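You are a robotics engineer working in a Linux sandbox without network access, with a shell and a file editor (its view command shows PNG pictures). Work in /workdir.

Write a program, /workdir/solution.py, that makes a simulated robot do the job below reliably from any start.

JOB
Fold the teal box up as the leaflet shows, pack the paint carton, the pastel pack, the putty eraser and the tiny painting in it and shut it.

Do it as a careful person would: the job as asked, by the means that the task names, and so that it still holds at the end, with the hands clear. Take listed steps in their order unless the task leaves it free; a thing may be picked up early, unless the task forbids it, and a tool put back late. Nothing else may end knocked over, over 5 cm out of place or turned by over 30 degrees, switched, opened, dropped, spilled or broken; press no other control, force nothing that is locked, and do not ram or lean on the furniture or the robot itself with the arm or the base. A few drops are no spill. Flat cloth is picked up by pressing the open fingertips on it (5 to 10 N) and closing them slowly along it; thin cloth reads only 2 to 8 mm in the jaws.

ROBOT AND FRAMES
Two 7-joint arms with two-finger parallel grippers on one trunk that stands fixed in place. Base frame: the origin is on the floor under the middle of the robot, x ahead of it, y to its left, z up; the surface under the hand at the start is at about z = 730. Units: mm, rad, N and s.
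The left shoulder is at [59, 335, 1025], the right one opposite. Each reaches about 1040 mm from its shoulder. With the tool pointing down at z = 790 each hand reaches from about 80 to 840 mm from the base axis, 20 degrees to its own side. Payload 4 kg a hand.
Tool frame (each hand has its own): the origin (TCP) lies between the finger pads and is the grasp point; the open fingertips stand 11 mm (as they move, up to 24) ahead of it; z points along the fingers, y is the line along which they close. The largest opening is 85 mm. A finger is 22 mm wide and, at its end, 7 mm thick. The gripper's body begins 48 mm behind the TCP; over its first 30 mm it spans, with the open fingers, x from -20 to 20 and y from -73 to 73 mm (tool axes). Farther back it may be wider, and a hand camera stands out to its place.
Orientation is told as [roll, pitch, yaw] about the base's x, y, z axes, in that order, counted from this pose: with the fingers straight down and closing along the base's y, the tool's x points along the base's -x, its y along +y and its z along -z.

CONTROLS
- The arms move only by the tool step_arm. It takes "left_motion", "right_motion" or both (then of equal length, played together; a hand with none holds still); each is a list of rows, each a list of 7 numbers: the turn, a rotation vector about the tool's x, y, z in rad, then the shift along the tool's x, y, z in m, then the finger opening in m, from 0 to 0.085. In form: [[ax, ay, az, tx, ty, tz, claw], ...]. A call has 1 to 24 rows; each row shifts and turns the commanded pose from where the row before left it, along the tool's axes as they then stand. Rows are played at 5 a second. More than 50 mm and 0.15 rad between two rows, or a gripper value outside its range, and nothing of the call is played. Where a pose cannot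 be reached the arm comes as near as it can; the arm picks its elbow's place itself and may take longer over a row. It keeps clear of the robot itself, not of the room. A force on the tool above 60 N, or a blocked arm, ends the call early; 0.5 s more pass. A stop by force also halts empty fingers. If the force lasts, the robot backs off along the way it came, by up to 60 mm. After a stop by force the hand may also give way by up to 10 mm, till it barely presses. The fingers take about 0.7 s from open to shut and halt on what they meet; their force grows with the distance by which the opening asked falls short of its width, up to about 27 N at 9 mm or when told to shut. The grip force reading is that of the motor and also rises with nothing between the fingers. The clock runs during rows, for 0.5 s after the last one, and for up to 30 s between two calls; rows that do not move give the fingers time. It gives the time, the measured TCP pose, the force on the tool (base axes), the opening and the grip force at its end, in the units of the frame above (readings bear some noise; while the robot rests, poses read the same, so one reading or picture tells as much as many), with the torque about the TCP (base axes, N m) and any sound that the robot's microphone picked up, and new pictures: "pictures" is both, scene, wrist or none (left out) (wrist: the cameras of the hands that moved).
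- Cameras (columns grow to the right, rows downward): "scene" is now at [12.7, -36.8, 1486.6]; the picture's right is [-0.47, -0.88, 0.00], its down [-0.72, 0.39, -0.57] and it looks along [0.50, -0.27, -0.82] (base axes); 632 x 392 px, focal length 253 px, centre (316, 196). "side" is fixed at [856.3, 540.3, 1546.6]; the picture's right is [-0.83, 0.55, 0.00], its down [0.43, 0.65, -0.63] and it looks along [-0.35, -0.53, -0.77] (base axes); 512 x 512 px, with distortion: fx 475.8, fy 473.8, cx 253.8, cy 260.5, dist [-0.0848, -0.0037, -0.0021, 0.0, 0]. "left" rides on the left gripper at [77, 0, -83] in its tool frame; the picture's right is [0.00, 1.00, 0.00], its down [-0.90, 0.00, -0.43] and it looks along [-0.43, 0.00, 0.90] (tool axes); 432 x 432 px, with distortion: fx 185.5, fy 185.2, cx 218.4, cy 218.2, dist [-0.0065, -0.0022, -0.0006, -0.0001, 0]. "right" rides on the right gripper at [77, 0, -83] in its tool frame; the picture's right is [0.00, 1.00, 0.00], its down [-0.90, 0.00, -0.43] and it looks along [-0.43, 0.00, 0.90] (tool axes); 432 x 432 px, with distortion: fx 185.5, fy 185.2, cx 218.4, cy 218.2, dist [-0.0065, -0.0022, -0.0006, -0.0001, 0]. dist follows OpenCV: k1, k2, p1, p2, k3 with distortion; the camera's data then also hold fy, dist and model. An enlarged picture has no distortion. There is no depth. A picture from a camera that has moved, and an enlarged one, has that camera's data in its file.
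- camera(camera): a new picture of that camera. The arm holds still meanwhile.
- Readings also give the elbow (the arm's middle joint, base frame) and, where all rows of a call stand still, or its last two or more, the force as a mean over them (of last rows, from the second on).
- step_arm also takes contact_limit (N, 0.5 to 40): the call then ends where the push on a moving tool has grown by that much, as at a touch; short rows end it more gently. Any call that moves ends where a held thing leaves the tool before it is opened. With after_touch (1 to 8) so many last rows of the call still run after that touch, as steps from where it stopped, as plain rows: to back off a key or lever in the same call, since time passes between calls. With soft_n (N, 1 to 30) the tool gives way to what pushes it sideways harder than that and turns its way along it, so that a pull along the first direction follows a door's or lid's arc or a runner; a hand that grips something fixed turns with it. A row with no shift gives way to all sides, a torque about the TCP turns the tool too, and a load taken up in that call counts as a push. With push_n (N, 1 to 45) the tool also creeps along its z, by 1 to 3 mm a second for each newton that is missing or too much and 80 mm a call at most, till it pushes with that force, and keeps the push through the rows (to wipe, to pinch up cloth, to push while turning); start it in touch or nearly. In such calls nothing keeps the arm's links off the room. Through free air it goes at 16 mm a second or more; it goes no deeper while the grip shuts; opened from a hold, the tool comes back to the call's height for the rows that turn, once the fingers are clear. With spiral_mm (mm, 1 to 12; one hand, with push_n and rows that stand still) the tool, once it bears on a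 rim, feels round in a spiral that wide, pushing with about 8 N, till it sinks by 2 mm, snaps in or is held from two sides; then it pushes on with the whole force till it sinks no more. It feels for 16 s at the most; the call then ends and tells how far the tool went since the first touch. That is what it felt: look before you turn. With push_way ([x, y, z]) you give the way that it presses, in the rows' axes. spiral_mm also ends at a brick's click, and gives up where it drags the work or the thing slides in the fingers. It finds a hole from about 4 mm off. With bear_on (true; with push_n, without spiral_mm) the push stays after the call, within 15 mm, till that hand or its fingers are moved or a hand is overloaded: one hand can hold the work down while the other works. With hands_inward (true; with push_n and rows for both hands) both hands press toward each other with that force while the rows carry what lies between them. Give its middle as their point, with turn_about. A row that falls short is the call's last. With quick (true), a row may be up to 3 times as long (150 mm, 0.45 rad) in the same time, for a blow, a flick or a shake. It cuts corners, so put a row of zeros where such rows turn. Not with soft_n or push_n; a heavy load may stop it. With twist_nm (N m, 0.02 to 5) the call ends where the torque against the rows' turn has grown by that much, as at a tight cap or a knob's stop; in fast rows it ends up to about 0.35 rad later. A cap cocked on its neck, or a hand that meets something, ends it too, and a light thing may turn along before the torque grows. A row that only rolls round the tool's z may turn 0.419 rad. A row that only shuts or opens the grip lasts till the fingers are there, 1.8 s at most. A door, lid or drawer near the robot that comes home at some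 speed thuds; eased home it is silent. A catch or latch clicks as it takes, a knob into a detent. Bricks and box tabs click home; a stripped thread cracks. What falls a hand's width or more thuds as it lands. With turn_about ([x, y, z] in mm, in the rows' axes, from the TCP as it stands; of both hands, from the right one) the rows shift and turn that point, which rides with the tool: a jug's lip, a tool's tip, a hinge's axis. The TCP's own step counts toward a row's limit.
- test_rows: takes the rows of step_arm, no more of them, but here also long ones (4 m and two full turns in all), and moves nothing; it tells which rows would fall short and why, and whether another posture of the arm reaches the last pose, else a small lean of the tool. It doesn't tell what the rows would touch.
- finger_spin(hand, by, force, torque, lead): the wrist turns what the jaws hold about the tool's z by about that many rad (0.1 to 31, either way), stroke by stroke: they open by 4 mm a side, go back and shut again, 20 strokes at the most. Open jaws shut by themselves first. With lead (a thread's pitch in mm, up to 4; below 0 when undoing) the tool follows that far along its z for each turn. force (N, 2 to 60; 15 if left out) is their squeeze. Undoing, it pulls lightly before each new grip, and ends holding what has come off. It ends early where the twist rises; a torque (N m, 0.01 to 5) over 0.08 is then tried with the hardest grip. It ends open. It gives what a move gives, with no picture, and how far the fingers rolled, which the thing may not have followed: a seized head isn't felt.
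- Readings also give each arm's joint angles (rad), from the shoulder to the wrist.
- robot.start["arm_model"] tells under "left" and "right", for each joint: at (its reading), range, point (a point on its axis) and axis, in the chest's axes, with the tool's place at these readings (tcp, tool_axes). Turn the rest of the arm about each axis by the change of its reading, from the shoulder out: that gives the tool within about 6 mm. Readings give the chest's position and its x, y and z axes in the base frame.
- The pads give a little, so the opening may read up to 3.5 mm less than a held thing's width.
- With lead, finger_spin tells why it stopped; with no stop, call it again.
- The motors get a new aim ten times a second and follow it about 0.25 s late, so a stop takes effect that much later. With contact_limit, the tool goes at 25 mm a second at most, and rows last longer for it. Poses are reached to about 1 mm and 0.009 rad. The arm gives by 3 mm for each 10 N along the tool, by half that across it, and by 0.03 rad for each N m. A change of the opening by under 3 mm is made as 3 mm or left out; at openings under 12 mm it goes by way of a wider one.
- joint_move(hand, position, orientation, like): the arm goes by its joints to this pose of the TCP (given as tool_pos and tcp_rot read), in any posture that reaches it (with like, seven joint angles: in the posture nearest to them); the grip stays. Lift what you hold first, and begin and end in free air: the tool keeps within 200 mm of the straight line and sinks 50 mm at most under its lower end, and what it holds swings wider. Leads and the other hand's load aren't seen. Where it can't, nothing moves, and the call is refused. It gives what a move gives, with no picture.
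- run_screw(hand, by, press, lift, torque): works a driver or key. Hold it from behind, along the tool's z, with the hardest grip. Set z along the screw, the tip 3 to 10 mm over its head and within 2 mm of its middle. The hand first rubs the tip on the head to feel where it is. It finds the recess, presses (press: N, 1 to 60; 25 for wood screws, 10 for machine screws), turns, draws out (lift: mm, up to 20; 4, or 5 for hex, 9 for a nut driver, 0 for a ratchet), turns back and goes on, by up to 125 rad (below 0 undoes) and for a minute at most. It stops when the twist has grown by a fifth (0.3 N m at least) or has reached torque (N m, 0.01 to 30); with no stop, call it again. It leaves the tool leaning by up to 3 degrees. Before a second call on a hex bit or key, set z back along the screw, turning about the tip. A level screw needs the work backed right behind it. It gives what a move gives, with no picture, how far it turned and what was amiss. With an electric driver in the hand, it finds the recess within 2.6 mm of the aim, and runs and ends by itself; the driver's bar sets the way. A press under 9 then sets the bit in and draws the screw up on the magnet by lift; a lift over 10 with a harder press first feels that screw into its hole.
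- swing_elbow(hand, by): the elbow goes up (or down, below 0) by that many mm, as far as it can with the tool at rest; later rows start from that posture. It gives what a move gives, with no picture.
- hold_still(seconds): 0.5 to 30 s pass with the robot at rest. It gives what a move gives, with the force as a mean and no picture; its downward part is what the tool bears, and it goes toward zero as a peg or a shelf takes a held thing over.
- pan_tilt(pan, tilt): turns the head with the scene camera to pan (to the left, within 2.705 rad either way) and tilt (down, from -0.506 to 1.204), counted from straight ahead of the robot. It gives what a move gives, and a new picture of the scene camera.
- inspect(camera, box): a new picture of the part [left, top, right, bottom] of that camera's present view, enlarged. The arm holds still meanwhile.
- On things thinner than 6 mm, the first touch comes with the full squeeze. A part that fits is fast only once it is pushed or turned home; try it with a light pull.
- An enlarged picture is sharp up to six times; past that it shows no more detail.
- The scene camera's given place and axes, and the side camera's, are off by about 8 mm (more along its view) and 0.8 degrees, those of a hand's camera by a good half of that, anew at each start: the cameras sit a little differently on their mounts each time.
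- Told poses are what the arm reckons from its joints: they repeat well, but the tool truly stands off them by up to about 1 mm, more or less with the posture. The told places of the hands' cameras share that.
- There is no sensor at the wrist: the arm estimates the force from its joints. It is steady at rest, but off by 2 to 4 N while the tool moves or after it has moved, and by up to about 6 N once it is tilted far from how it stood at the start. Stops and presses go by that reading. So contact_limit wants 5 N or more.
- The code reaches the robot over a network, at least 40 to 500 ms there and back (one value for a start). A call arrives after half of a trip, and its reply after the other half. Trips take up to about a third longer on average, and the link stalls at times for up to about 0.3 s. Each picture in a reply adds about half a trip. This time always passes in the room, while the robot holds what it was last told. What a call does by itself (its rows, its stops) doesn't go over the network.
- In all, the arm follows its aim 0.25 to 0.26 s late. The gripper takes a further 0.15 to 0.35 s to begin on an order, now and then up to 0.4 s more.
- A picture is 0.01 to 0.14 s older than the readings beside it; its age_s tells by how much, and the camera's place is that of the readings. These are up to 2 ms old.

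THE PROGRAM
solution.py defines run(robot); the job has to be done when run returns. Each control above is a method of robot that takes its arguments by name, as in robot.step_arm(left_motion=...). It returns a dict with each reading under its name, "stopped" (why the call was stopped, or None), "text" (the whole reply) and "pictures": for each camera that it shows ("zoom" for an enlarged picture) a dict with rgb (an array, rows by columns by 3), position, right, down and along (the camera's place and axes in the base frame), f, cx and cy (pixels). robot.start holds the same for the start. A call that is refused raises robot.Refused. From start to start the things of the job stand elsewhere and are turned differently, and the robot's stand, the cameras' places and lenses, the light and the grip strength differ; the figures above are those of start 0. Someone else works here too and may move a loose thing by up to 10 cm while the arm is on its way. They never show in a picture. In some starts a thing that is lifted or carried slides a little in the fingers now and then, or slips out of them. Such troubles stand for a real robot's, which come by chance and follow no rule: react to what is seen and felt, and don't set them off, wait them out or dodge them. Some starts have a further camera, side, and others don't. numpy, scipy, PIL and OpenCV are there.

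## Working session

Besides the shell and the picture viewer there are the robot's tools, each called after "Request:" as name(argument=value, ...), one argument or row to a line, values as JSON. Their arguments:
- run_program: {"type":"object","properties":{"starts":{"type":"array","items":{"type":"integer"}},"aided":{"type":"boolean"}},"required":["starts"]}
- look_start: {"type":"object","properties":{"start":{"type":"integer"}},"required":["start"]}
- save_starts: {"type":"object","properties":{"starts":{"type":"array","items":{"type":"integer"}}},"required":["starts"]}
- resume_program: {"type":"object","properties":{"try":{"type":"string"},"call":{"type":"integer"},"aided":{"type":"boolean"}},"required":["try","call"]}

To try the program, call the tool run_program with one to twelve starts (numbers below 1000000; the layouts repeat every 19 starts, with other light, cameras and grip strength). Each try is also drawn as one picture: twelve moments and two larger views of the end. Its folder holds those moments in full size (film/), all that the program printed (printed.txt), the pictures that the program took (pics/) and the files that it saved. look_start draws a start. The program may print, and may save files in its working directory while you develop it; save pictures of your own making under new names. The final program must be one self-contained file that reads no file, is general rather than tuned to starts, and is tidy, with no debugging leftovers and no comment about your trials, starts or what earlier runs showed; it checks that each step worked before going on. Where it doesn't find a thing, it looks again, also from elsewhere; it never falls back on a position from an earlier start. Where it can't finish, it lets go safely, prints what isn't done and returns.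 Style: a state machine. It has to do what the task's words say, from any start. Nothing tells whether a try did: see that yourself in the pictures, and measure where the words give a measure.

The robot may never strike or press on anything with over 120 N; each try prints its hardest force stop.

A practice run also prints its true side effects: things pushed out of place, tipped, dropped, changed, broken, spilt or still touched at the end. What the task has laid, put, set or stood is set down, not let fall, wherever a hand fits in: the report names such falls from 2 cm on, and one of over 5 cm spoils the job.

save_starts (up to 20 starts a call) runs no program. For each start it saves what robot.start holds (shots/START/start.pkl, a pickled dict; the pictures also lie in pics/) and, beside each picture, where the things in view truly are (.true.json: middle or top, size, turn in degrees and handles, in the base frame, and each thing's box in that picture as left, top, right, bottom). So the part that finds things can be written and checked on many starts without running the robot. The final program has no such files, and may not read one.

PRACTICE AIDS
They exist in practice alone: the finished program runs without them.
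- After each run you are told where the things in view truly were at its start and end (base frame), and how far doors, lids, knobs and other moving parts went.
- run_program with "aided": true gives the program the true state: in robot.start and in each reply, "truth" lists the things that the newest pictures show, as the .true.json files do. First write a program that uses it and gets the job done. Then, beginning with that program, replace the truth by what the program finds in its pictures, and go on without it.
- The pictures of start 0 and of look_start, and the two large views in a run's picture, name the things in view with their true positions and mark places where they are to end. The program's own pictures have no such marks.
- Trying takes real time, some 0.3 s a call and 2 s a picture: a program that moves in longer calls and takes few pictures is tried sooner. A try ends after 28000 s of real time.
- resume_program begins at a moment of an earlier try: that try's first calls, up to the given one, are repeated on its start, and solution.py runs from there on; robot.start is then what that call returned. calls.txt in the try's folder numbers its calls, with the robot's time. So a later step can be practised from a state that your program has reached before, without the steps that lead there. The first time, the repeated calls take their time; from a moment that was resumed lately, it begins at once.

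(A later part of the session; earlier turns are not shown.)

```bash
cd /workdir && cat src/c_vision.py src/d_room.py
```

```text
# ---------------------------------------------------------------- seeing

def sample(image, pixels, outside=0.0):
    """The image's values at fractional pixel places."""
    return ndimage.map_coordinates(image, [pixels[..., 1], pixels[..., 0]], order=1, cval=outside)


def ramp(value, low, high):
    return np.clip((value - low) / (high - low), 0, 1)


WOOD_TINT = vec(-0.26, -0.35)
TEAL_TINT = vec(0.62, -0.04)


class View:
    """A picture of a wrist camera, sorted by colour, with the camera's place."""

    def __init__(self, picture, tool, mount):
        self.camera = picture
        self.tool_axes = tool.axes
        self.mount = mount
        rgb = picture["rgb"].astype(np.float32)
        rows, columns = np.indices(rgb.shape[:2])
        between_fingers = (np.abs(columns - picture["cx"]) < 0.7 * tool.width) & (rows < 340)
        self.clear = ((rows < 240) | between_fingers).astype(np.float32)

        # Colour is judged by the ratios green / red and blue / green, which shade leaves alone.
        logs = np.log(cv2.GaussianBlur(rgb, (0, 0), 0.7) + 6)
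        tint = np.diff(logs, axis=2)
        woody = (np.abs(tint - WOOD_TINT) < (0.12, 0.17)).all(axis=2) & (self.clear > 0)
        if woody.sum() > 3000:
            tint -= np.median(tint[woody], axis=0) - WOOD_TINT
        green, blue = tint[..., 0], tint[..., 1]
        off_wood = np.linalg.norm((tint - WOOD_TINT) / (0.1, 0.15), axis=2)
        self.wood = ramp(off_wood, 1.7, 1.0) * self.clear
        self.teal = ramp(green, 0.12, 0.32) * ramp(np.abs(blue + 0.03), 0.25, 0.15) * self.clear
        self.hues = {"red": ramp(green, -0.45, -0.7),
                     "yellow": ramp(blue, -0.55, -0.8) * ramp(green, -0.6, -0.45),
                     "blue": ramp(blue, 0.1, 0.3),
                     "green": ramp(green, 0.1, 0.3) * ramp(blue, -0.11, -0.18)}
        off_teal = np.linalg.norm((tint - TEAL_TINT) / (0.2, 0.08), axis=2)
        apart = np.maximum(np.minimum(off_wood, off_teal) - 0.8, 0)
        apart /= np.maximum(ndimage.maximum_filter(apart, 3), 1)
        self.thing = ndimage.grey_opening(ndimage.grey_closing(apart, 4), 3)
        self.card = rgb[..., 1] - 0.77 * rgb[..., 0]

    def eye(self):
        return self.camera["position"] + self.tool_axes @ self.mount[3:]

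    def project(self, points, mount=None):
        """Pixel places of base points. The mount is the camera's true turn and shift."""
        camera, tool = self.camera, self.tool_axes
        mount = self.mount if mount is None else mount
        told = np.array([camera["right"], camera["down"], camera["along"]]).T
        axes = Rotation.from_rotvec(tool @ mount[:3], degrees=True).as_matrix() @ told
        local = (points - camera["position"] - tool @ mount[3:]) @ axes
        depth = np.maximum(local[..., 2], 1)
        x, y = (np.clip(local[..., i] / depth, -2, 2) for i in (0, 1))
        k1, k2, p1, p2, k3 = camera.get("dist", np.zeros(5))
        r2 = x * x + y * y
        gain = 1 + r2 * (k1 + r2 * (k2 + r2 * k3))
        x, y = (x * gain + 2 * p1 * x * y + p2 * (r2 + 2 * x * x),
                y * gain + 2 * p2 * x * y + p1 * (r2 + 2 * y * y))
        return np.stack([camera["cx"] + x * camera["f"],
                         camera["cy"] + y * camera.get("fy", camera["f"])], axis=-1)

    def at(self, image, points):
        return sample(image, self.project(points))

    def edges_in_sight(self, box, owners):
        """Where the teal of these panels should end in the picture: at the outline or at a cut.

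        Returns the points, their pixel places and the way off the panel in the picture.
        """
        eye = self.eye()
        chosen = np.isin(EDGES.owner, owners)
        points, along, outward, owner = (x[chosen] for x in box.face_edges(eye))
        pixels = self.project(points)
        along = self.project(points + along) - pixels
        normals = along[:, ::-1] * (1, -1) / (np.linalg.norm(along, axis=1, keepdims=True) + 1e-9)
        scale = np.sum((self.project(points + outward) - pixels) * normals, axis=1)
        normals *= np.sign(scale)[:, None]
        shares = box.crossings(eye, points)
        shares[owner, np.arange(len(points))] = np.inf
        beyond = points + outward * (3 / np.maximum(np.abs(scale), 0.1))[:, None]
        outline = np.isinf(box.crossings(eye, beyond)).all(axis=0)
        cut = CUT[chosen] & (np.sum(outward * (eye - points), axis=1) > 0.3 * (eye - points)[:, 2])
        seen = ((outline | cut) & (shares.min(axis=0) > 0.98) & (np.abs(scale) > 0.05)
                & (np.linalg.norm(along, axis=1) > 0.15)
                & (sample(self.clear, pixels + 3 * normals) > 0.99)
                & (sample(self.clear, pixels - 3 * normals) > 0.99))
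        return points[seen], pixels[seen], normals[seen]


Matches = namedtuple("Matches", "view points normals found expected")


def match_edges(view, box, reach, owners):
    """Pair the model's edges with the nearest places where teal ends in the picture."""
    points, pixels, normals = view.edges_in_sight(box, owners)
    offsets = np.arange(-reach - 3, reach + 3.01, 0.5)
    lines = pixels[:, None] + offsets[:, None] * normals[:, None]
    fall = -ndimage.gaussian_filter1d(sample(view.card, lines, np.nan), 1.5, axis=1, order=1)
    teal = sample(view.teal, lines)
    fall = np.nan_to_num(fall)[:, 5:-5]
    score = (fall * teal[:, :-10] * (1 - teal[:, 10:] * 0.5))[:, 1:-1]
    best = score.argmax(axis=1) + 1
    row = np.arange(len(best))
    before, peak, after = (fall[row, best + i] for i in (-1, 0, 1))
    fine = np.clip((after - before) / (2 * np.maximum(2 * peak - before - after, 1e-3)), -1, 1)
    found = pixels + (offsets[best + 5] + 0.5 * fine)[:, None] * normals
    good = score.max(axis=1, initial=0) > 2
    uncovered = sample(np.maximum(view.teal, view.wood), pixels - 2 * normals) > 0.5
    return Matches(view, box.frame.from_base(points[good]), normals[good], found[good],
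                   int(np.sum(uncovered | good)))


def misfit(matches, frame, mount=None):
    pixels = matches.view.project(frame.to_base(matches.points), mount)
    return np.sum((pixels - matches.found) * matches.normals, axis=1)


def fit_frame(views, box, mounts=(), unknown=(), reaches=(10, 5, 3)):
    """Shift and turn the box onto its edges; the mounts given are corrected along with it.

    Panels at an unknown angle are left out. Returns the box and the share of
    its edges that the pictures bear out.
    """
    owners = np.setdiff1d(EDGES.owner, family(unknown))
    spread = np.tile([0.5, 0.5, 0.5, 5, 5, 5], len(mounts))
    for reach in reaches:
        matches = [match_edges(view, box, reach, owners) for view in views]

        def residuals(x):
            frame = box.frame.moved(*x[:3])
            trial = {id(mount): x[3 + 6 * i:9 + 6 * i] for i, mount in enumerate(mounts)}
            errors = [misfit(m, frame, trial.get(id(m.view.mount))) for m in matches]
            return np.concatenate([*errors, x[:3] / 30, x[3:] / spread / 2])

        x = optimize.least_squares(residuals, np.concatenate([np.zeros(3), *mounts]),
                                   loss="cauchy", f_scale=reach / 5).x
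        box = box.placed(box.frame.moved(*x[:3]))
        for i, mount in enumerate(mounts):
            mount[:] = x[3 + 6 * i:9 + 6 * i]
    agreeing = sum(np.sum(np.abs(misfit(m, box.frame)) < 1.2) for m in matches)
    return box, agreeing / max(40, sum(m.expected for m in matches))


def best_frame(frame, score, rounds):
    """Search ever finer grids of shifts and turns; score(frame, shifts) rates many at once."""
    for distance, step, angle, swing in rounds:
        shifts = np.arange(-distance, distance + step / 2, step)
        shifts = np.stack(np.meshgrid(shifts, shifts, 0), axis=-1).reshape(-1, 1, 3)
        trials = []
        for dyaw in np.arange(-angle, angle + swing / 2, swing):
            scores = score(frame.moved(dyaw=dyaw), shifts)
            trials.append((scores.max(), *shifts[scores.argmax(), 0, :2], dyaw))
        value, *change = max(trials)
        frame = frame.moved(*change)
    return frame, value


def search_box(views, box, distance, angle):
    """The place within a distance and an angle where the box covers the teal best."""
    on = box.surface()
    around = box.frame.to_base(GRID)
    around = around[np.isinf(box.crossings(views[0].eye(), around)).all(axis=0)]
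    points = box.frame.from_base(np.vstack([on, around]))
    weights = np.r_[np.ones(len(on)), -np.ones(len(around))]
    evidence = [cv2.GaussianBlur(view.teal - view.clear / 2, (0, 0), 2) for view in views]

    def score(frame, shifts):
        moved = frame.to_base(points) + shifts
        return sum(view.at(image, moved) for view, image in zip(views, evidence)) @ weights

    return box.placed(best_frame(box.frame, score, [(distance, 20, angle, 10), (18, 6, 9, 3)])[0])


def edge_evidence(view, box, owners):
    """Counts for the edges of these panels that the picture shows, against those it lacks."""
    _, pixels, normals = view.edges_in_sight(box, owners)
    within, beyond = (sample(view.card, pixels + k * normals) for k in (-1.2, 1.2))
    fall = np.clip((within - beyond) / np.maximum(within, 15), 0, 1)
    return np.sum(fall * sample(view.teal, pixels - 2 * normals) - 0.15)


def measure_crease(view, box, name, low, high):
    """The angle of a crease, within limits, that the picture shows best."""
    def evidence(angle):
        return edge_evidence(view, box.bent({name: angle}), family([name]))

    best = max(np.arange(low, high + 1, 2.0), key=evidence)
    return max(best + np.arange(-1.5, 2, 0.5), key=evidence)


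# ---------------------------------------------------------------- the things to pack

Thing = namedtuple("Thing", "size hues grip_yaw slot slot_yaw")
THINGS = {
    "paint carton": Thing((95, 28, 20), ["red"], 0, (-53, 0), 90),
    "pastel pack": Thing((75, 48, 18), ["blue"], 0, (3, -21), 90),
    "putty eraser": Thing((45, 34, 17), ["yellow"], 90, (3, 42), 180),
    "tiny painting": Thing((70, 50, 17), ["red", "green"], 90, (60, 1.5), 90),
}


def rim(size, spacing=6):
    """Points round a rectangle about the origin, and the way outward at each."""
    points, normals = [], []
    for across, along in ((0, 1), (1, 0)):
        count = int(size[along] / spacing)
        for sign in (-1, 1):
            normal = sign * np.eye(3)[across]
            for part in (np.arange(count) + 0.5) / count - 0.5:
                points.append(normal * size[across] / 2 + np.eye(3)[along] * part * size[along])
                normals.append(normal)
    return np.array(points), np.array(normals)


def fit_thing(view, thing, frame):
    """The place near a frame where the thing's outline and colours fit, and how well."""
    points, normals = rim(thing.size)
    top = Z * thing.size[2]
    face = np.vstack([points - normals, 0.6 * points[::2], 0.2 * points[::4]]) + top

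    def score(frame, shifts, gap):
        # The outline runs along the foot of the sides in sight and the top of the others.
        hidden = np.sum(normals * (frame.from_base(view.eye()) - points), axis=1) < 0
        outline = points + hidden[:, None] * top
        within, beyond = (view.project(frame.to_base(outline + k * normals) + shifts)
                          for k in (-gap, gap))
        value = np.mean((sample(view.thing, within) - sample(view.thing, beyond))
                        * sample(view.clear, beyond), axis=1)
        pixels = view.project(frame.to_base(face) + shifts)
        for hue, image in view.hues.items():
            share = sample(image, pixels).mean(axis=1)
            value *= ramp(share, 0, 0.12) if hue in thing.hues else ramp(share, 0.3, 0.05)
        return value

    frame, _ = best_frame(frame, lambda f, s: score(f, s, 4), [(20, 4, 90, 9)])
    frame, _ = best_frame(frame, lambda f, s: score(f, s, 2), [(5, 1, 8, 2), (1, 0.5, 2, 0.5)])
    return frame, score(frame, np.zeros((1, 1, 3)), 3)[0]


def find_thing(view, thing, cells):
    """The best place for the thing among the cells of a grid, and how well it fits there."""
    top = cells + Z * thing.size[2]
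    likely = np.prod([ndimage.gaussian_filter(view.at(view.hues[hue] * view.clear, top), 3)
                      for hue in thing.hues], axis=0)
    peaks = (likely == ndimage.maximum_filter(likely, 9)) & (likely > 0.05 ** len(thing.hues))
    seeds = cells[peaks][np.argsort(-likely[peaks])[:4]]
    fits = [fit_thing(view, thing, Frame(x, y, 0, z)) for x, y, z in seeds]
    return max(fits, key=lambda fit: fit[1], default=(None, 0))



# ---------------------------------------------------------------- the room on the table

CELL = 5
CELLS = np.stack(np.meshgrid(np.arange(100.0, 1000, CELL), np.arange(-720, 680, CELL), 0,
                             indexing="ij"), axis=-1)[:, :, 0]
BLANK = np.vstack([EDGES.points[CUT][::3], GRID[on_blank(GRID)][::2]])
BLANK_MIDDLE = vec(0, 70, 0)

# Where the fingertips and the hands pass while they fold, in the box frame.
FINGER_ROOM = np.array([*((u, v, 0) for u in (-175, 175) for v in range(-130, 240, 20)),
                        *((u, v, 0) for u in range(-20, 70, 20) for v in (-215, 360))])
HAND_ROOM = np.array([*((u, v, 0) for u in (-200, 200) for v in range(-120, 60, 20)),
                      *((u, v, 0) for u in (-185, 185) for v in range(170, 260, 20)),
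                      *((u, v, 0) for u in range(-90, 140, 20) for v in (-270, 420))])

# Pairs of points on opposite edges of the blank, each with its way outward.
EDGE_PAIRS = [((vec(0, 322.3, 0), Y), (vec(0, -182.3, 0), -Y)),
              *(((vec(149.5, v, 0), X), (vec(-149.5, v, 0), -X)) for v in (60, -60)),
              ((vec(136.9, 220, 0), X), (vec(-136.9, 220, 0), -X))]
Contact = namedtuple("Contact", "point out axes")


def distance_from(frame, size, points):
    """How far points lie outside the footprint of a thing."""
    return np.max(np.abs(frame.from_base(points)[..., :2]) - np.array(size[:2]) / 2, axis=-1)


def contact_pose(hand, frame, contact, gap, height):
    """The pose that holds the shut fingertips at a gap from an edge of the blank."""
    axes = frame.axes.T @ leaned(hand, frame.tip(contact.point, contact.axes)).axes
    return frame.tip(contact.point + contact.out * (lead(axes, -contact.out) + gap)
                     + Z * (lead(axes, -Z) + height), axes)


class Room:
    """How far each place on the table is from what stands in the way."""

    def __init__(self, views, box, things):
        cells = CELLS + Z * box.frame.origin[2]
        bare = np.max([view.at(view.wood, cells) for view in views], axis=0) > 0.6
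        blank = on_blank(box.frame.from_base(cells.reshape(-1, 3))).reshape(bare.shape)
        free = ndimage.binary_closing(ndimage.binary_opening(bare, iterations=2) | blank,
                                      iterations=2)
        self.edge = CELLS[int(np.median(free.argmax(axis=0)[free.any(axis=0)])), 0, 0]
        free |= (CELLS[..., 0] > 150) & (CELLS[..., 0] < self.edge + 20)
        low = np.zeros_like(free)
        for name, frame in things.items():
            low |= distance_from(frame, THINGS[name].size, cells) < 25
        tall = ndimage.binary_opening(~free & ~low, iterations=2)
        self.from_any, self.from_tall = (
            CELL * (ndimage.distance_transform_edt(~x) - ndimage.distance_transform_edt(x))
            for x in (~free, tall))

    @staticmethod
    def crowding(distances, points, wanted):
        """By how much the nearest of the points lacks the wanted distance."""
        cells = (points - CELLS[0, 0])[..., 1::-1] / CELL
        return max(0, wanted - sample(distances, cells).min())

    def hand_crowding(self, pose, wanted):
        return self.crowding(self.from_tall, pose.p + HAND_OUTLINE @ pose.axes.T, wanted)

    def work_place(self, height):
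        """The place for the blank with the most room for folding, within both arms' reach."""
        def cost(frame):
            x, y, _ = frame.origin
            near_wing = reach_margin(L, frame.tip((-150, 205, 0), down(0)))
            extremes = [(L, frame.tip((-150, 205, 0), turn(X, 25) @ down(0))),
                        (L, frame.tip((163, 0, 0), down(90))),
                        (R, frame.tip((131, -100, 0), down(90))),
                        (R, frame.tip((35, 215, 0), turn(X, 40) @ down(90)))]
            reach = [reach_margin(*extreme) for extreme in extremes]
            reach[0] = max(reach[0], near_wing)
            return (self.crowding(self.from_any, frame.to_base(np.vstack([BLANK, FINGER_ROOM])), 15)
                    + self.crowding(self.from_tall, frame.to_base(HAND_ROOM), 15)
                    + 3 * max(0, -min(reach)) + 0.1 * max(0, -near_wing)
                    + 2 * max(0, self.edge + 115 - x) + 0.05 * max(0, self.edge + 170 - x)
                    + 0.03 * np.hypot(x - 475, y - 70) + 0.3 * abs(frame.yaw))

        return min((Frame(x, y, yaw, height) for x in range(360, 600, 10)
                    for y in range(-20, 220, 10) for yaw in (-10, 0, 10)), key=cost)

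    def way(self, start, goal):
        """Frames from one place of the blank to another, curving round what is in the way."""
        first, last = start.to_base(BLANK_MIDDLE), goal.to_base(BLANK_MIDDLE)

        def frames(bulge):
            for part in np.linspace(0, 1, 17):
                yaw = start.yaw + part * wrap(goal.yaw - start.yaw)
                middle = first + part * (last - first) + 4 * part * (1 - part) * bulge
                x, y, z = middle - turn(Z, yaw) @ BLANK_MIDDLE
                yield Frame(x, y, yaw, z)

        def cost(bulge):
            return np.linalg.norm(bulge) / 5 + sum(
                self.crowding(self.from_any, frame.to_base(BLANK), 20)
                + max(0, self.edge + 70 - frame.to_base(BLANK_MIDDLE)[0])
                for frame in frames(bulge))

        steps = range(-120, 121, 20)
        return list(frames(min((vec(x, y, 0) for x in steps for y in steps), key=cost)))

    def troubles(self, hand, contact, frames):
        """For each frame, by how much a hand at this contact lacks room or reach."""
        low, high = YAW_RANGE[hand]
        first = hand_yaw(hand, frames[0].axes @ contact.axes)
        for frame in frames:
            pose = contact_pose(hand, frame, contact, 10, 0)
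            yaw = first + frame.yaw - frames[0].yaw
            yield max(self.crowding(self.from_any, pose.p[None], 16), self.hand_crowding(pose, 0),
                      -10 * reach_margin(hand, pose), 10 * (low - yaw), 10 * (yaw - high))

    def best_hold(self, frames):
        """The contacts of both hands that take the blank farthest, and the frames they serve."""
        holds = []
        for pair in EDGE_PAIRS:
            for left, right in (pair, pair[::-1]):
                trouble = [max(0, 10 * (60 - (frame.axes @ (left[0] - right[0]))[1]))
                           for frame in frames]
                contacts = {}
                for hand, edge in ((L, left), (R, right)):
                    options = [Contact(*edge, down(yaw)) for yaw in (90, 180, 0, 270)]
                    troubles = [list(self.troubles(hand, x, frames)) for x in options]
                    best = np.argmin(np.sum(troubles, axis=1))
                    contacts[hand], trouble = options[best], np.maximum(trouble, troubles[best])
                holds.append((contacts, np.maximum.accumulate(trouble)))
        for tolerance in (1, 10, 25):
            contacts, trouble = max(holds, key=lambda hold: np.sum(hold[1] < tolerance))
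            if trouble[4] < tolerance:
                return contacts, frames[:np.sum(trouble < tolerance)]
        raise GiveUp("there is no room to take hold of the blank")

    def best_grasp(self, name, things):
        """Tool axes and a point in the thing's frame, clear of the other things and the room."""
        thing, frame = THINGS[name], things[name]
        length, width = thing.size[:2][::1 if thing.grip_yaw == 0 else -1]
        fingers = np.array([(x, side * (width / 2 + y), 0)
                            for x in (-11, 11) for y in (8, 20) for side in (-1, 1)])

        def cost(grasp):
            point, axes = grasp
            pose = frame.tip(point, axes, width)
            gaps = [distance_from(other, THINGS[key].size, pose.p + fingers @ pose.axes.T).min()
                    for key, other in things.items() if key != name]
            yaw = hand_yaw(R, pose.axes)
            return (3 * max(0, 5 - min(gaps, default=5)) + self.hand_crowding(pose, 15)
                    + 0.2 * np.linalg.norm(point) + 10 * max(0, abs(yaw - 180) - 155)
                    + 0.02 * abs(yaw - 135))

        axes = [down(thing.grip_yaw + yaw) for yaw in (0, 180)]
        offsets = [x for x in range(-24, 25, 6) if abs(x) <= length / 2 - 20]
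        return min(((x * a[:, 0], a) for a in axes for x in offsets), key=cost)
```

```bash
cd /workdir && cat src/e_folder.py
```

```text
# ---------------------------------------------------------------- handling the card

FROM_FRONT = turn(X, 25) @ down(90)
FROM_BACK = turn(X, -35) @ down(90)


def ray(angle):
    """A direction across the box, as (v, z): 0 points to the lid and 90 up."""
    return vec(cos(angle), sin(angle))


def on_inner_wall(wall, top, inner, distance):
    """A point (v, z) on the outer face of the inner wall, for the angles of its three creases."""
    angles = 180 - np.cumsum([wall, top, inner])
    return (vec(-81.6, BOARD / 2) + 48.1 * ray(angles[0]) + 6.8 * ray(angles[1])
            + distance * ray(angles[2]) + BOARD / 2 * ray(angles[2] + 90))


def on_lid(wall, lid, distance):
    """A point (v, z) on the outer face of the lid, for the angles of its two creases."""
    return (vec(81.5, BOARD / 2) + 48.2 * ray(wall) + distance * ray(wall + lid)
            + BOARD / 2 * ray(wall + lid - 90))


class Folder:
    """The moves that hold, slide and bend the box, wherever it was last seen."""

    def __init__(self, rig, eyes):
        self.rig = rig
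        self.eyes = eyes

    @property
    def frame(self):
        return self.eyes.box.frame

    def at(self, point, axes, width=0):
        return self.frame.tip(point, axes, width)

    def jaws(self, u, first, second, yaw):
        """The pose with the pads' ends at two points (v, z), the one with less v first."""
        dv, dz = second - first
        axes = turn(X, np.degrees(np.arctan2(dz, dv))) @ down(yaw)
        return self.at((u, *(first + second) / 2), axes, np.hypot(dv, dz))

    def within_reach(self, hand, point, axes, limit=25):
        """The tool axes, leaned along the box if the point cannot be reached otherwise."""
        pose = leaned(hand, self.at(point, axes), self.frame.axes[:, 0], limit)
        return self.frame.axes.T @ pose.axes

    def travel(self, hand, pose, height=130):
        self.rig.travel(hand, pose, self.frame.origin[2] + height)

    def tip_height(self, hand):
        return self.rig.fingertips(hand)[2] - self.frame.origin[2]

    def follow(self, hand, path, corrections=2, **options):
        """Go along a path and make up at its end for what the arm gives under load."""
        self.rig.go(hand, *path, settle=2, **options)
        for _ in range(corrections):
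            self.rig.shift(hand, np.clip(path[-1].p - self.rig.pose(hand).p, -5, 5), settle=2)

    def bear_down(self, hand, force, by=0, seconds=1.4):
        way = (self.rig.aim[hand].axes.T @ -Z).tolist()
        self.rig.shift(hand, by, settle=round(5 * seconds), push_n=force, push_way=way,
                       bear_on=True)

    def hold(self, hand, point, axes, width, force, bias=(0, 0)):
        """Press a flat panel on the table, braced with a side force against the other hand."""
        axes = self.within_reach(hand, (*point, 0), axes, 20)
        self.travel(hand, self.at((*point, BOARD + 2 + lead(axes, -Z)), axes, width))
        free = self.rig.force(hand)
        self.bear_down(hand, force)
        for _ in range(3):
            drag = (self.rig.force(hand) - free + self.frame.axes @ (*bias, 0)) * (1, 1, 0)
            if np.linalg.norm(drag) < 2.5:
                break
            self.bear_down(hand, force, 0.5 * drag, 0.4)

    def release(self, hand):
        """Ease a pressing hand off and raise it."""
        self.rig.sync(hand)
        self.rig.shift(hand, Z * (0.5 * max(0, self.rig.force(hand)[2]) + 2), step=5, settle=0)
        self.rig.shift(hand, 30 * Z)
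        self.rig.sync(hand)

    def slide(self, contacts, frames):
        """Take the flat blank between the hands by two opposite edges and slide it along."""
        def poses(stages):
            return {hand: [contact_pose(hand, frame, contact, gap, height)
                           for frame, gap, height in stages] for hand, contact in contacts.items()}

        start, end = frames[0], frames[-1]
        for hand, path in poses([(start, 10, 110)]).items():
            self.travel(hand, path[0], 180)
        self.rig.play(poses([(start, 10, 10)]))
        self.rig.play(poses([(start, 10, 1), (start, -2, 1)]), step=5, settle=2)
        self.rig.play(poses([(frame, -2, 1) for frame in frames[1:]]), step=10, settle=2)
        self.rig.play(poses([(end, 8, 1), (end, 8, 110)]))

    def lift(self, hand, name, axes, angle):
        """Raise a flat panel by the friction of a fingertip that pushes against its edge."""
        rig, out, length = self.rig, PANELS[name].out, span(name)
        crease = PANELS[name].hinge * (1, 1, 0) + out * lead(axes, -out)

        def at(distance, height):
            return self.at(crease + out * distance + Z * height, axes)

        self.travel(hand, at(length + 5, lead(axes, -Z) + 5))
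        rig.shift(hand, -9 * Z, settle=0, contact_limit=5)
        free, way = rig.force(hand), self.frame.axes @ out
        level = min(self.tip_height(hand), lead(axes, -Z)) - 2
        rig.go(hand, at(length + 5, level), at(length - 4, level), step=3)
        edge = rig.pose(hand).p
        for _ in range(6):
            push = (rig.force(hand) - free) @ way
            if push > 18 or (edge - rig.pose(hand).p) @ way > 5:
                break
            rig.shift(hand, -way * np.clip((19.5 - push) / 2, 1, 4))
        start = rig.aim[hand]
        radius = length - (rig.pose(hand).p - start.p) @ way
        rig.go(hand, *(start._replace(p=start.p + radius * (way * (cos(a) - 1) + Z * sin(a))
                                      + Z * min(a / 2, 4))
                       for a in (2, 4, 6, 9, 12, 16, *np.linspace(20, angle, 12))))
        top = length * sin(angle) + 8
        rig.go(hand, at(length * cos(angle) + 8, top), at(length + 6, top), step=10)

    def sweep(self, name, axes, first, last):
        """Poses in which the shut fingers stand against the back of a panel as it turns."""
        panel, length = PANELS[name], span(name)
        fingers = FINGERS @ axes.T
        poses = []
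        for angle in np.linspace(first, last, int(abs(last - first) / 8) + 2):
            overlap = np.interp(angle, [90, 140], [18, 13])
            edge = length * sin(angle) - BOARD / 2 * cos(angle)
            height = edge - overlap * (1 if angle < 90 else sin(angle))
            height = max(height, 1.5 + lead(axes, -Z))
            near = fingers[fingers[:, 2] + height <= max(edge, 2) + 0.5]
            distance = np.max(((height + near[:, 2]) * cos(angle) + BOARD / 2) / sin(angle)
                              - near @ panel.out)
            poses.append(self.at(panel.hinge + panel.out * distance + Z * height, axes))
        return poses

    def bend(self, hand, name, axes, first, last, seconds):
        """Push a raised panel on to an angle and keep it there while the crease sets."""
        path = self.sweep(name, axes, first, last)
        outside = path[0].p + 6 * self.frame.axes @ PANELS[name].out
        self.travel(hand, path[0]._replace(p=outside), 100)
        self.follow(hand, path, step=8)
        self.rig.wait(seconds)
        self.rig.go(hand, *self.sweep(name, axes, last, min(75, last - 20)), step=10)
        self.rig.shift(hand, 50 * Z)

    def swing_ear(self, hand, name, axes, last):
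        """Sweep an ear of a standing side inward and keep it there while the crease sets."""
        side, end = PANELS[PANELS[name].parent], PANELS[name]
        crease = side.hinge * (1, 0, 0) + end.hinge * (0, 1, 0) + 14 * Z
        fingers = FINGERS[FINGERS[:, 2] > -34] @ axes.T

        def at(angle, gap=0):
            along = end.out * cos(angle) - side.out * sin(angle)
            behind = end.out * sin(angle) + side.out * cos(angle)
            depth = fingers @ behind
            contact = np.average(fingers @ along, weights=np.exp((depth.min() - depth) / 1.5))
            return self.at(crease + along * (36 - contact)
                           + behind * (BOARD / 2 + gap - depth.min()), axes)

        first = min(-25, self.eyes.box.angles[name] - 10)
        self.travel(hand, at(first, 10), 100)
        self.follow(hand, [at(angle) for angle in np.linspace(first, last, 18)])
        self.rig.wait(12)
        self.rig.go(hand, *(at(angle) for angle in np.linspace(last, 70, 8)))
        self.rig.shift(hand, 60 * Z)

    def pinch(self, hand, crease, outward, axes):
        """Take a half-raised panel by its faces just above its crease, and stand it upright."""
        def at(distance, height, width):
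            return self.at((0, crease + outward * distance, height), axes, width)

        self.travel(hand, at(9, 70, 70), 100)
        self.rig.go(hand, at(9, 12, 70))
        self.rig.go(hand, at(2.5, 12, 40), at(0, 12, 15), at(0, 12, 0), settle=4)
        return self.rig.width(hand) > 1.5

    def raise_front(self):
        """Draw the front wall up by the inner wall."""
        def at(angle):
            lean = np.interp(angle, [30, 65], [0, 24])
            point = vec(-81.6, BOARD / 2) + 54.9 * ray(180 - angle) + 10.5 * ray(90 - lean)
            return self.at((0, *point), turn(X, -lean) @ down(180))

        if self.pinch(R, -136.5, -1, down(180)):
            self.rig.go(R, *(at(angle) for angle in range(5, 66, 5)), step=5)
            self.rig.wait(5)
        held = self.rig.width(R) > 1.5
        self.rig.grip(R, 50)
        self.rig.shift(R, 60 * Z)
        return held

    def roll_front(self):
        """Roll the inner wall over the ears between the jaws, and keep it pinched there."""
        u, across = 45, ray(30)
        path = []
        for wall, inner, width, gap in ((25, 48, 0.01, 22), (35, 48, 0.01, 14), (45, 48, 0.01, 10),
                                        (60, 52, 15, 7), (72, 62, 36, 5), (82, 72, 42, 2),
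                                        (90, 82, 42, 0)):
            pad = on_inner_wall(wall, inner / 10, inner, 29) - gap * across
            path.append(self.jaws(u, pad - width * across, pad, 180))
        self.travel(R, path[0], 130)
        self.rig.go(R, *path[1:], step=6)
        path = []
        for total in range(95, 156, 10):
            outer = vec(-83.1, np.interp(total, [90, 115, 160], [43, 36, 20]))
            inner = min(total - 10, 100)
            path.append(self.jaws(u, outer, on_inner_wall(90, total - inner, inner, 32), 180))
        self.rig.go(R, *path, step=3, swing=2.3, settle=2)
        self.rig.go(R, self.at((u, -74, 14), down(180), 18), step=3, settle=2)
        self.rig.go(R, self.at((u, -78, 14), down(180)), settle=4)

    def seat_front(self):
        """Press the wall top down while the other hand draws the tabs into their slots."""
        axes = turn(Y, -24) @ down(0)
        self.release(L)
        self.rig.go(L, self.at((-30, 50, 110), FROM_BACK))
        self.rig.go(L, self.at((-100, 0, 110), axes), self.at((-70, -77, 85), axes),
                    self.at((-60, -77, 64), axes))
        self.rig.shift(L, -14 * Z, settle=0, contact_limit=5)
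        self.bear_down(L, 42, seconds=2)
        self.rig.shift(R, -7.5 * Z, step=1.5)
        self.rig.wait(12)
        self.rig.sync(R)
        self.rig.grip(R, 30)
        self.rig.shift(R, 70 * Z)
        self.bear_down(L, 42, seconds=2)
        self.rig.wait(10)
        self.release(L)

    def raise_back(self):
        """Draw the lid and the back wall up by the flap."""
        def at(angle, pull):
            lean = np.interp(angle, [30, 62], [0, 25])
            point = vec(81.5, BOARD / 2) + (200.6 + pull) * ray(angle) + 10.5 * ray(90 + lean)
            return self.at((0, *point), turn(X, lean) @ down(0))

        if self.pinch(L, 282.1, 1, down(0)):
            self.rig.go(L, *(at(angle, min(3, angle / 5)) for angle in range(2, 63, 4)), step=12)
            self.rig.go(L, *(at(angle, 0) for angle in range(55, 29, -5)), step=12)
        self.rig.grip(L, 60)
        self.rig.shift(L, 50 * Z)

    def behind_lid(self, point):
        return self.at((0, *(point - 7 * ray(120))), turn(X, -60) @ down(0))

    def push_back(self):
        """Reach under the raised lid and push the back wall upright, close to its top."""
        crease = vec(81.5, BOARD / 2)
        self.travel(L, self.behind_lid(crease + 250 * ray(20)), 260)
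        self.rig.go(L, *(self.behind_lid(crease + 180 * ray(angle))
                         for angle in (20, 30, 38, 46, 54, 62)), step=15)
        self.rig.go(L, *(self.behind_lid(on_lid(wall, 15, distance))
                         for wall, distance in ((55, 100), (65, 65), (78, 35), (90, 15))), step=10)

    def leave_back(self):
        self.rig.go(L, *map(self.behind_lid, (on_lid(65, 15, 40), vec(200, 90), vec(320, 130))),
                    step=15)

    def lid_jaws(self, angle, distance, height):
        """One pad behind the upright back wall and the other on the lid."""
        return self.jaws(0, on_lid(90, angle, distance), vec(84, height), 0)

    def roll_lid(self):
        """Tip the lid forward between the jaws until its flap hangs over the front wall."""
        stages = ((25, 42, 38), (40, 41, 36), (50, 40, 36), (60, 40, 38), (66, 60, 40), (70, 75, 40))
        self.follow(L, [self.lid_jaws(*stage) for stage in stages], 1, step=4, swing=3)

    def tuck_flap(self):
        """Push the flap in behind the front wall and roll the lid down with it."""
        crease = vec(81.5, 49.6) + 152.4 * ray(160)
        path = []
        for angle in range(40, 101, 10):
            v, z = crease + 40 * ray(160 + angle) + BOARD / 2 * ray(70 + angle)
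            path.append(self.at((0, v - 11, max(53, z - 8)), down(90)))
        self.follow(L, [self.lid_jaws(70, 75, 40)], 1)
        self.rig.go(R, self.at((0, -135, 78), down(90)))
        self.follow(R, [*path, self.at((0, -81.5, 53), down(90))], 1, step=4)
        for angle in (76, 82, 86, 90):
            self.rig.go(L, self.lid_jaws(angle, 74, 38), step=3, settle=2)
        self.rig.go(R, self.at((0, -92, 55), down(90)), step=2)

    def press_lid(self):
        self.travel(R, self.at((0, -55, 70), down(90)), 115)
        self.rig.go(R, self.at((0, -55, 49), down(90)), step=5, settle=2)
        self.rig.wait(8)
        self.rig.shift(L, self.frame.axes @ vec(0, 20, 60))
        self.rig.shift(R, 60 * Z)
```

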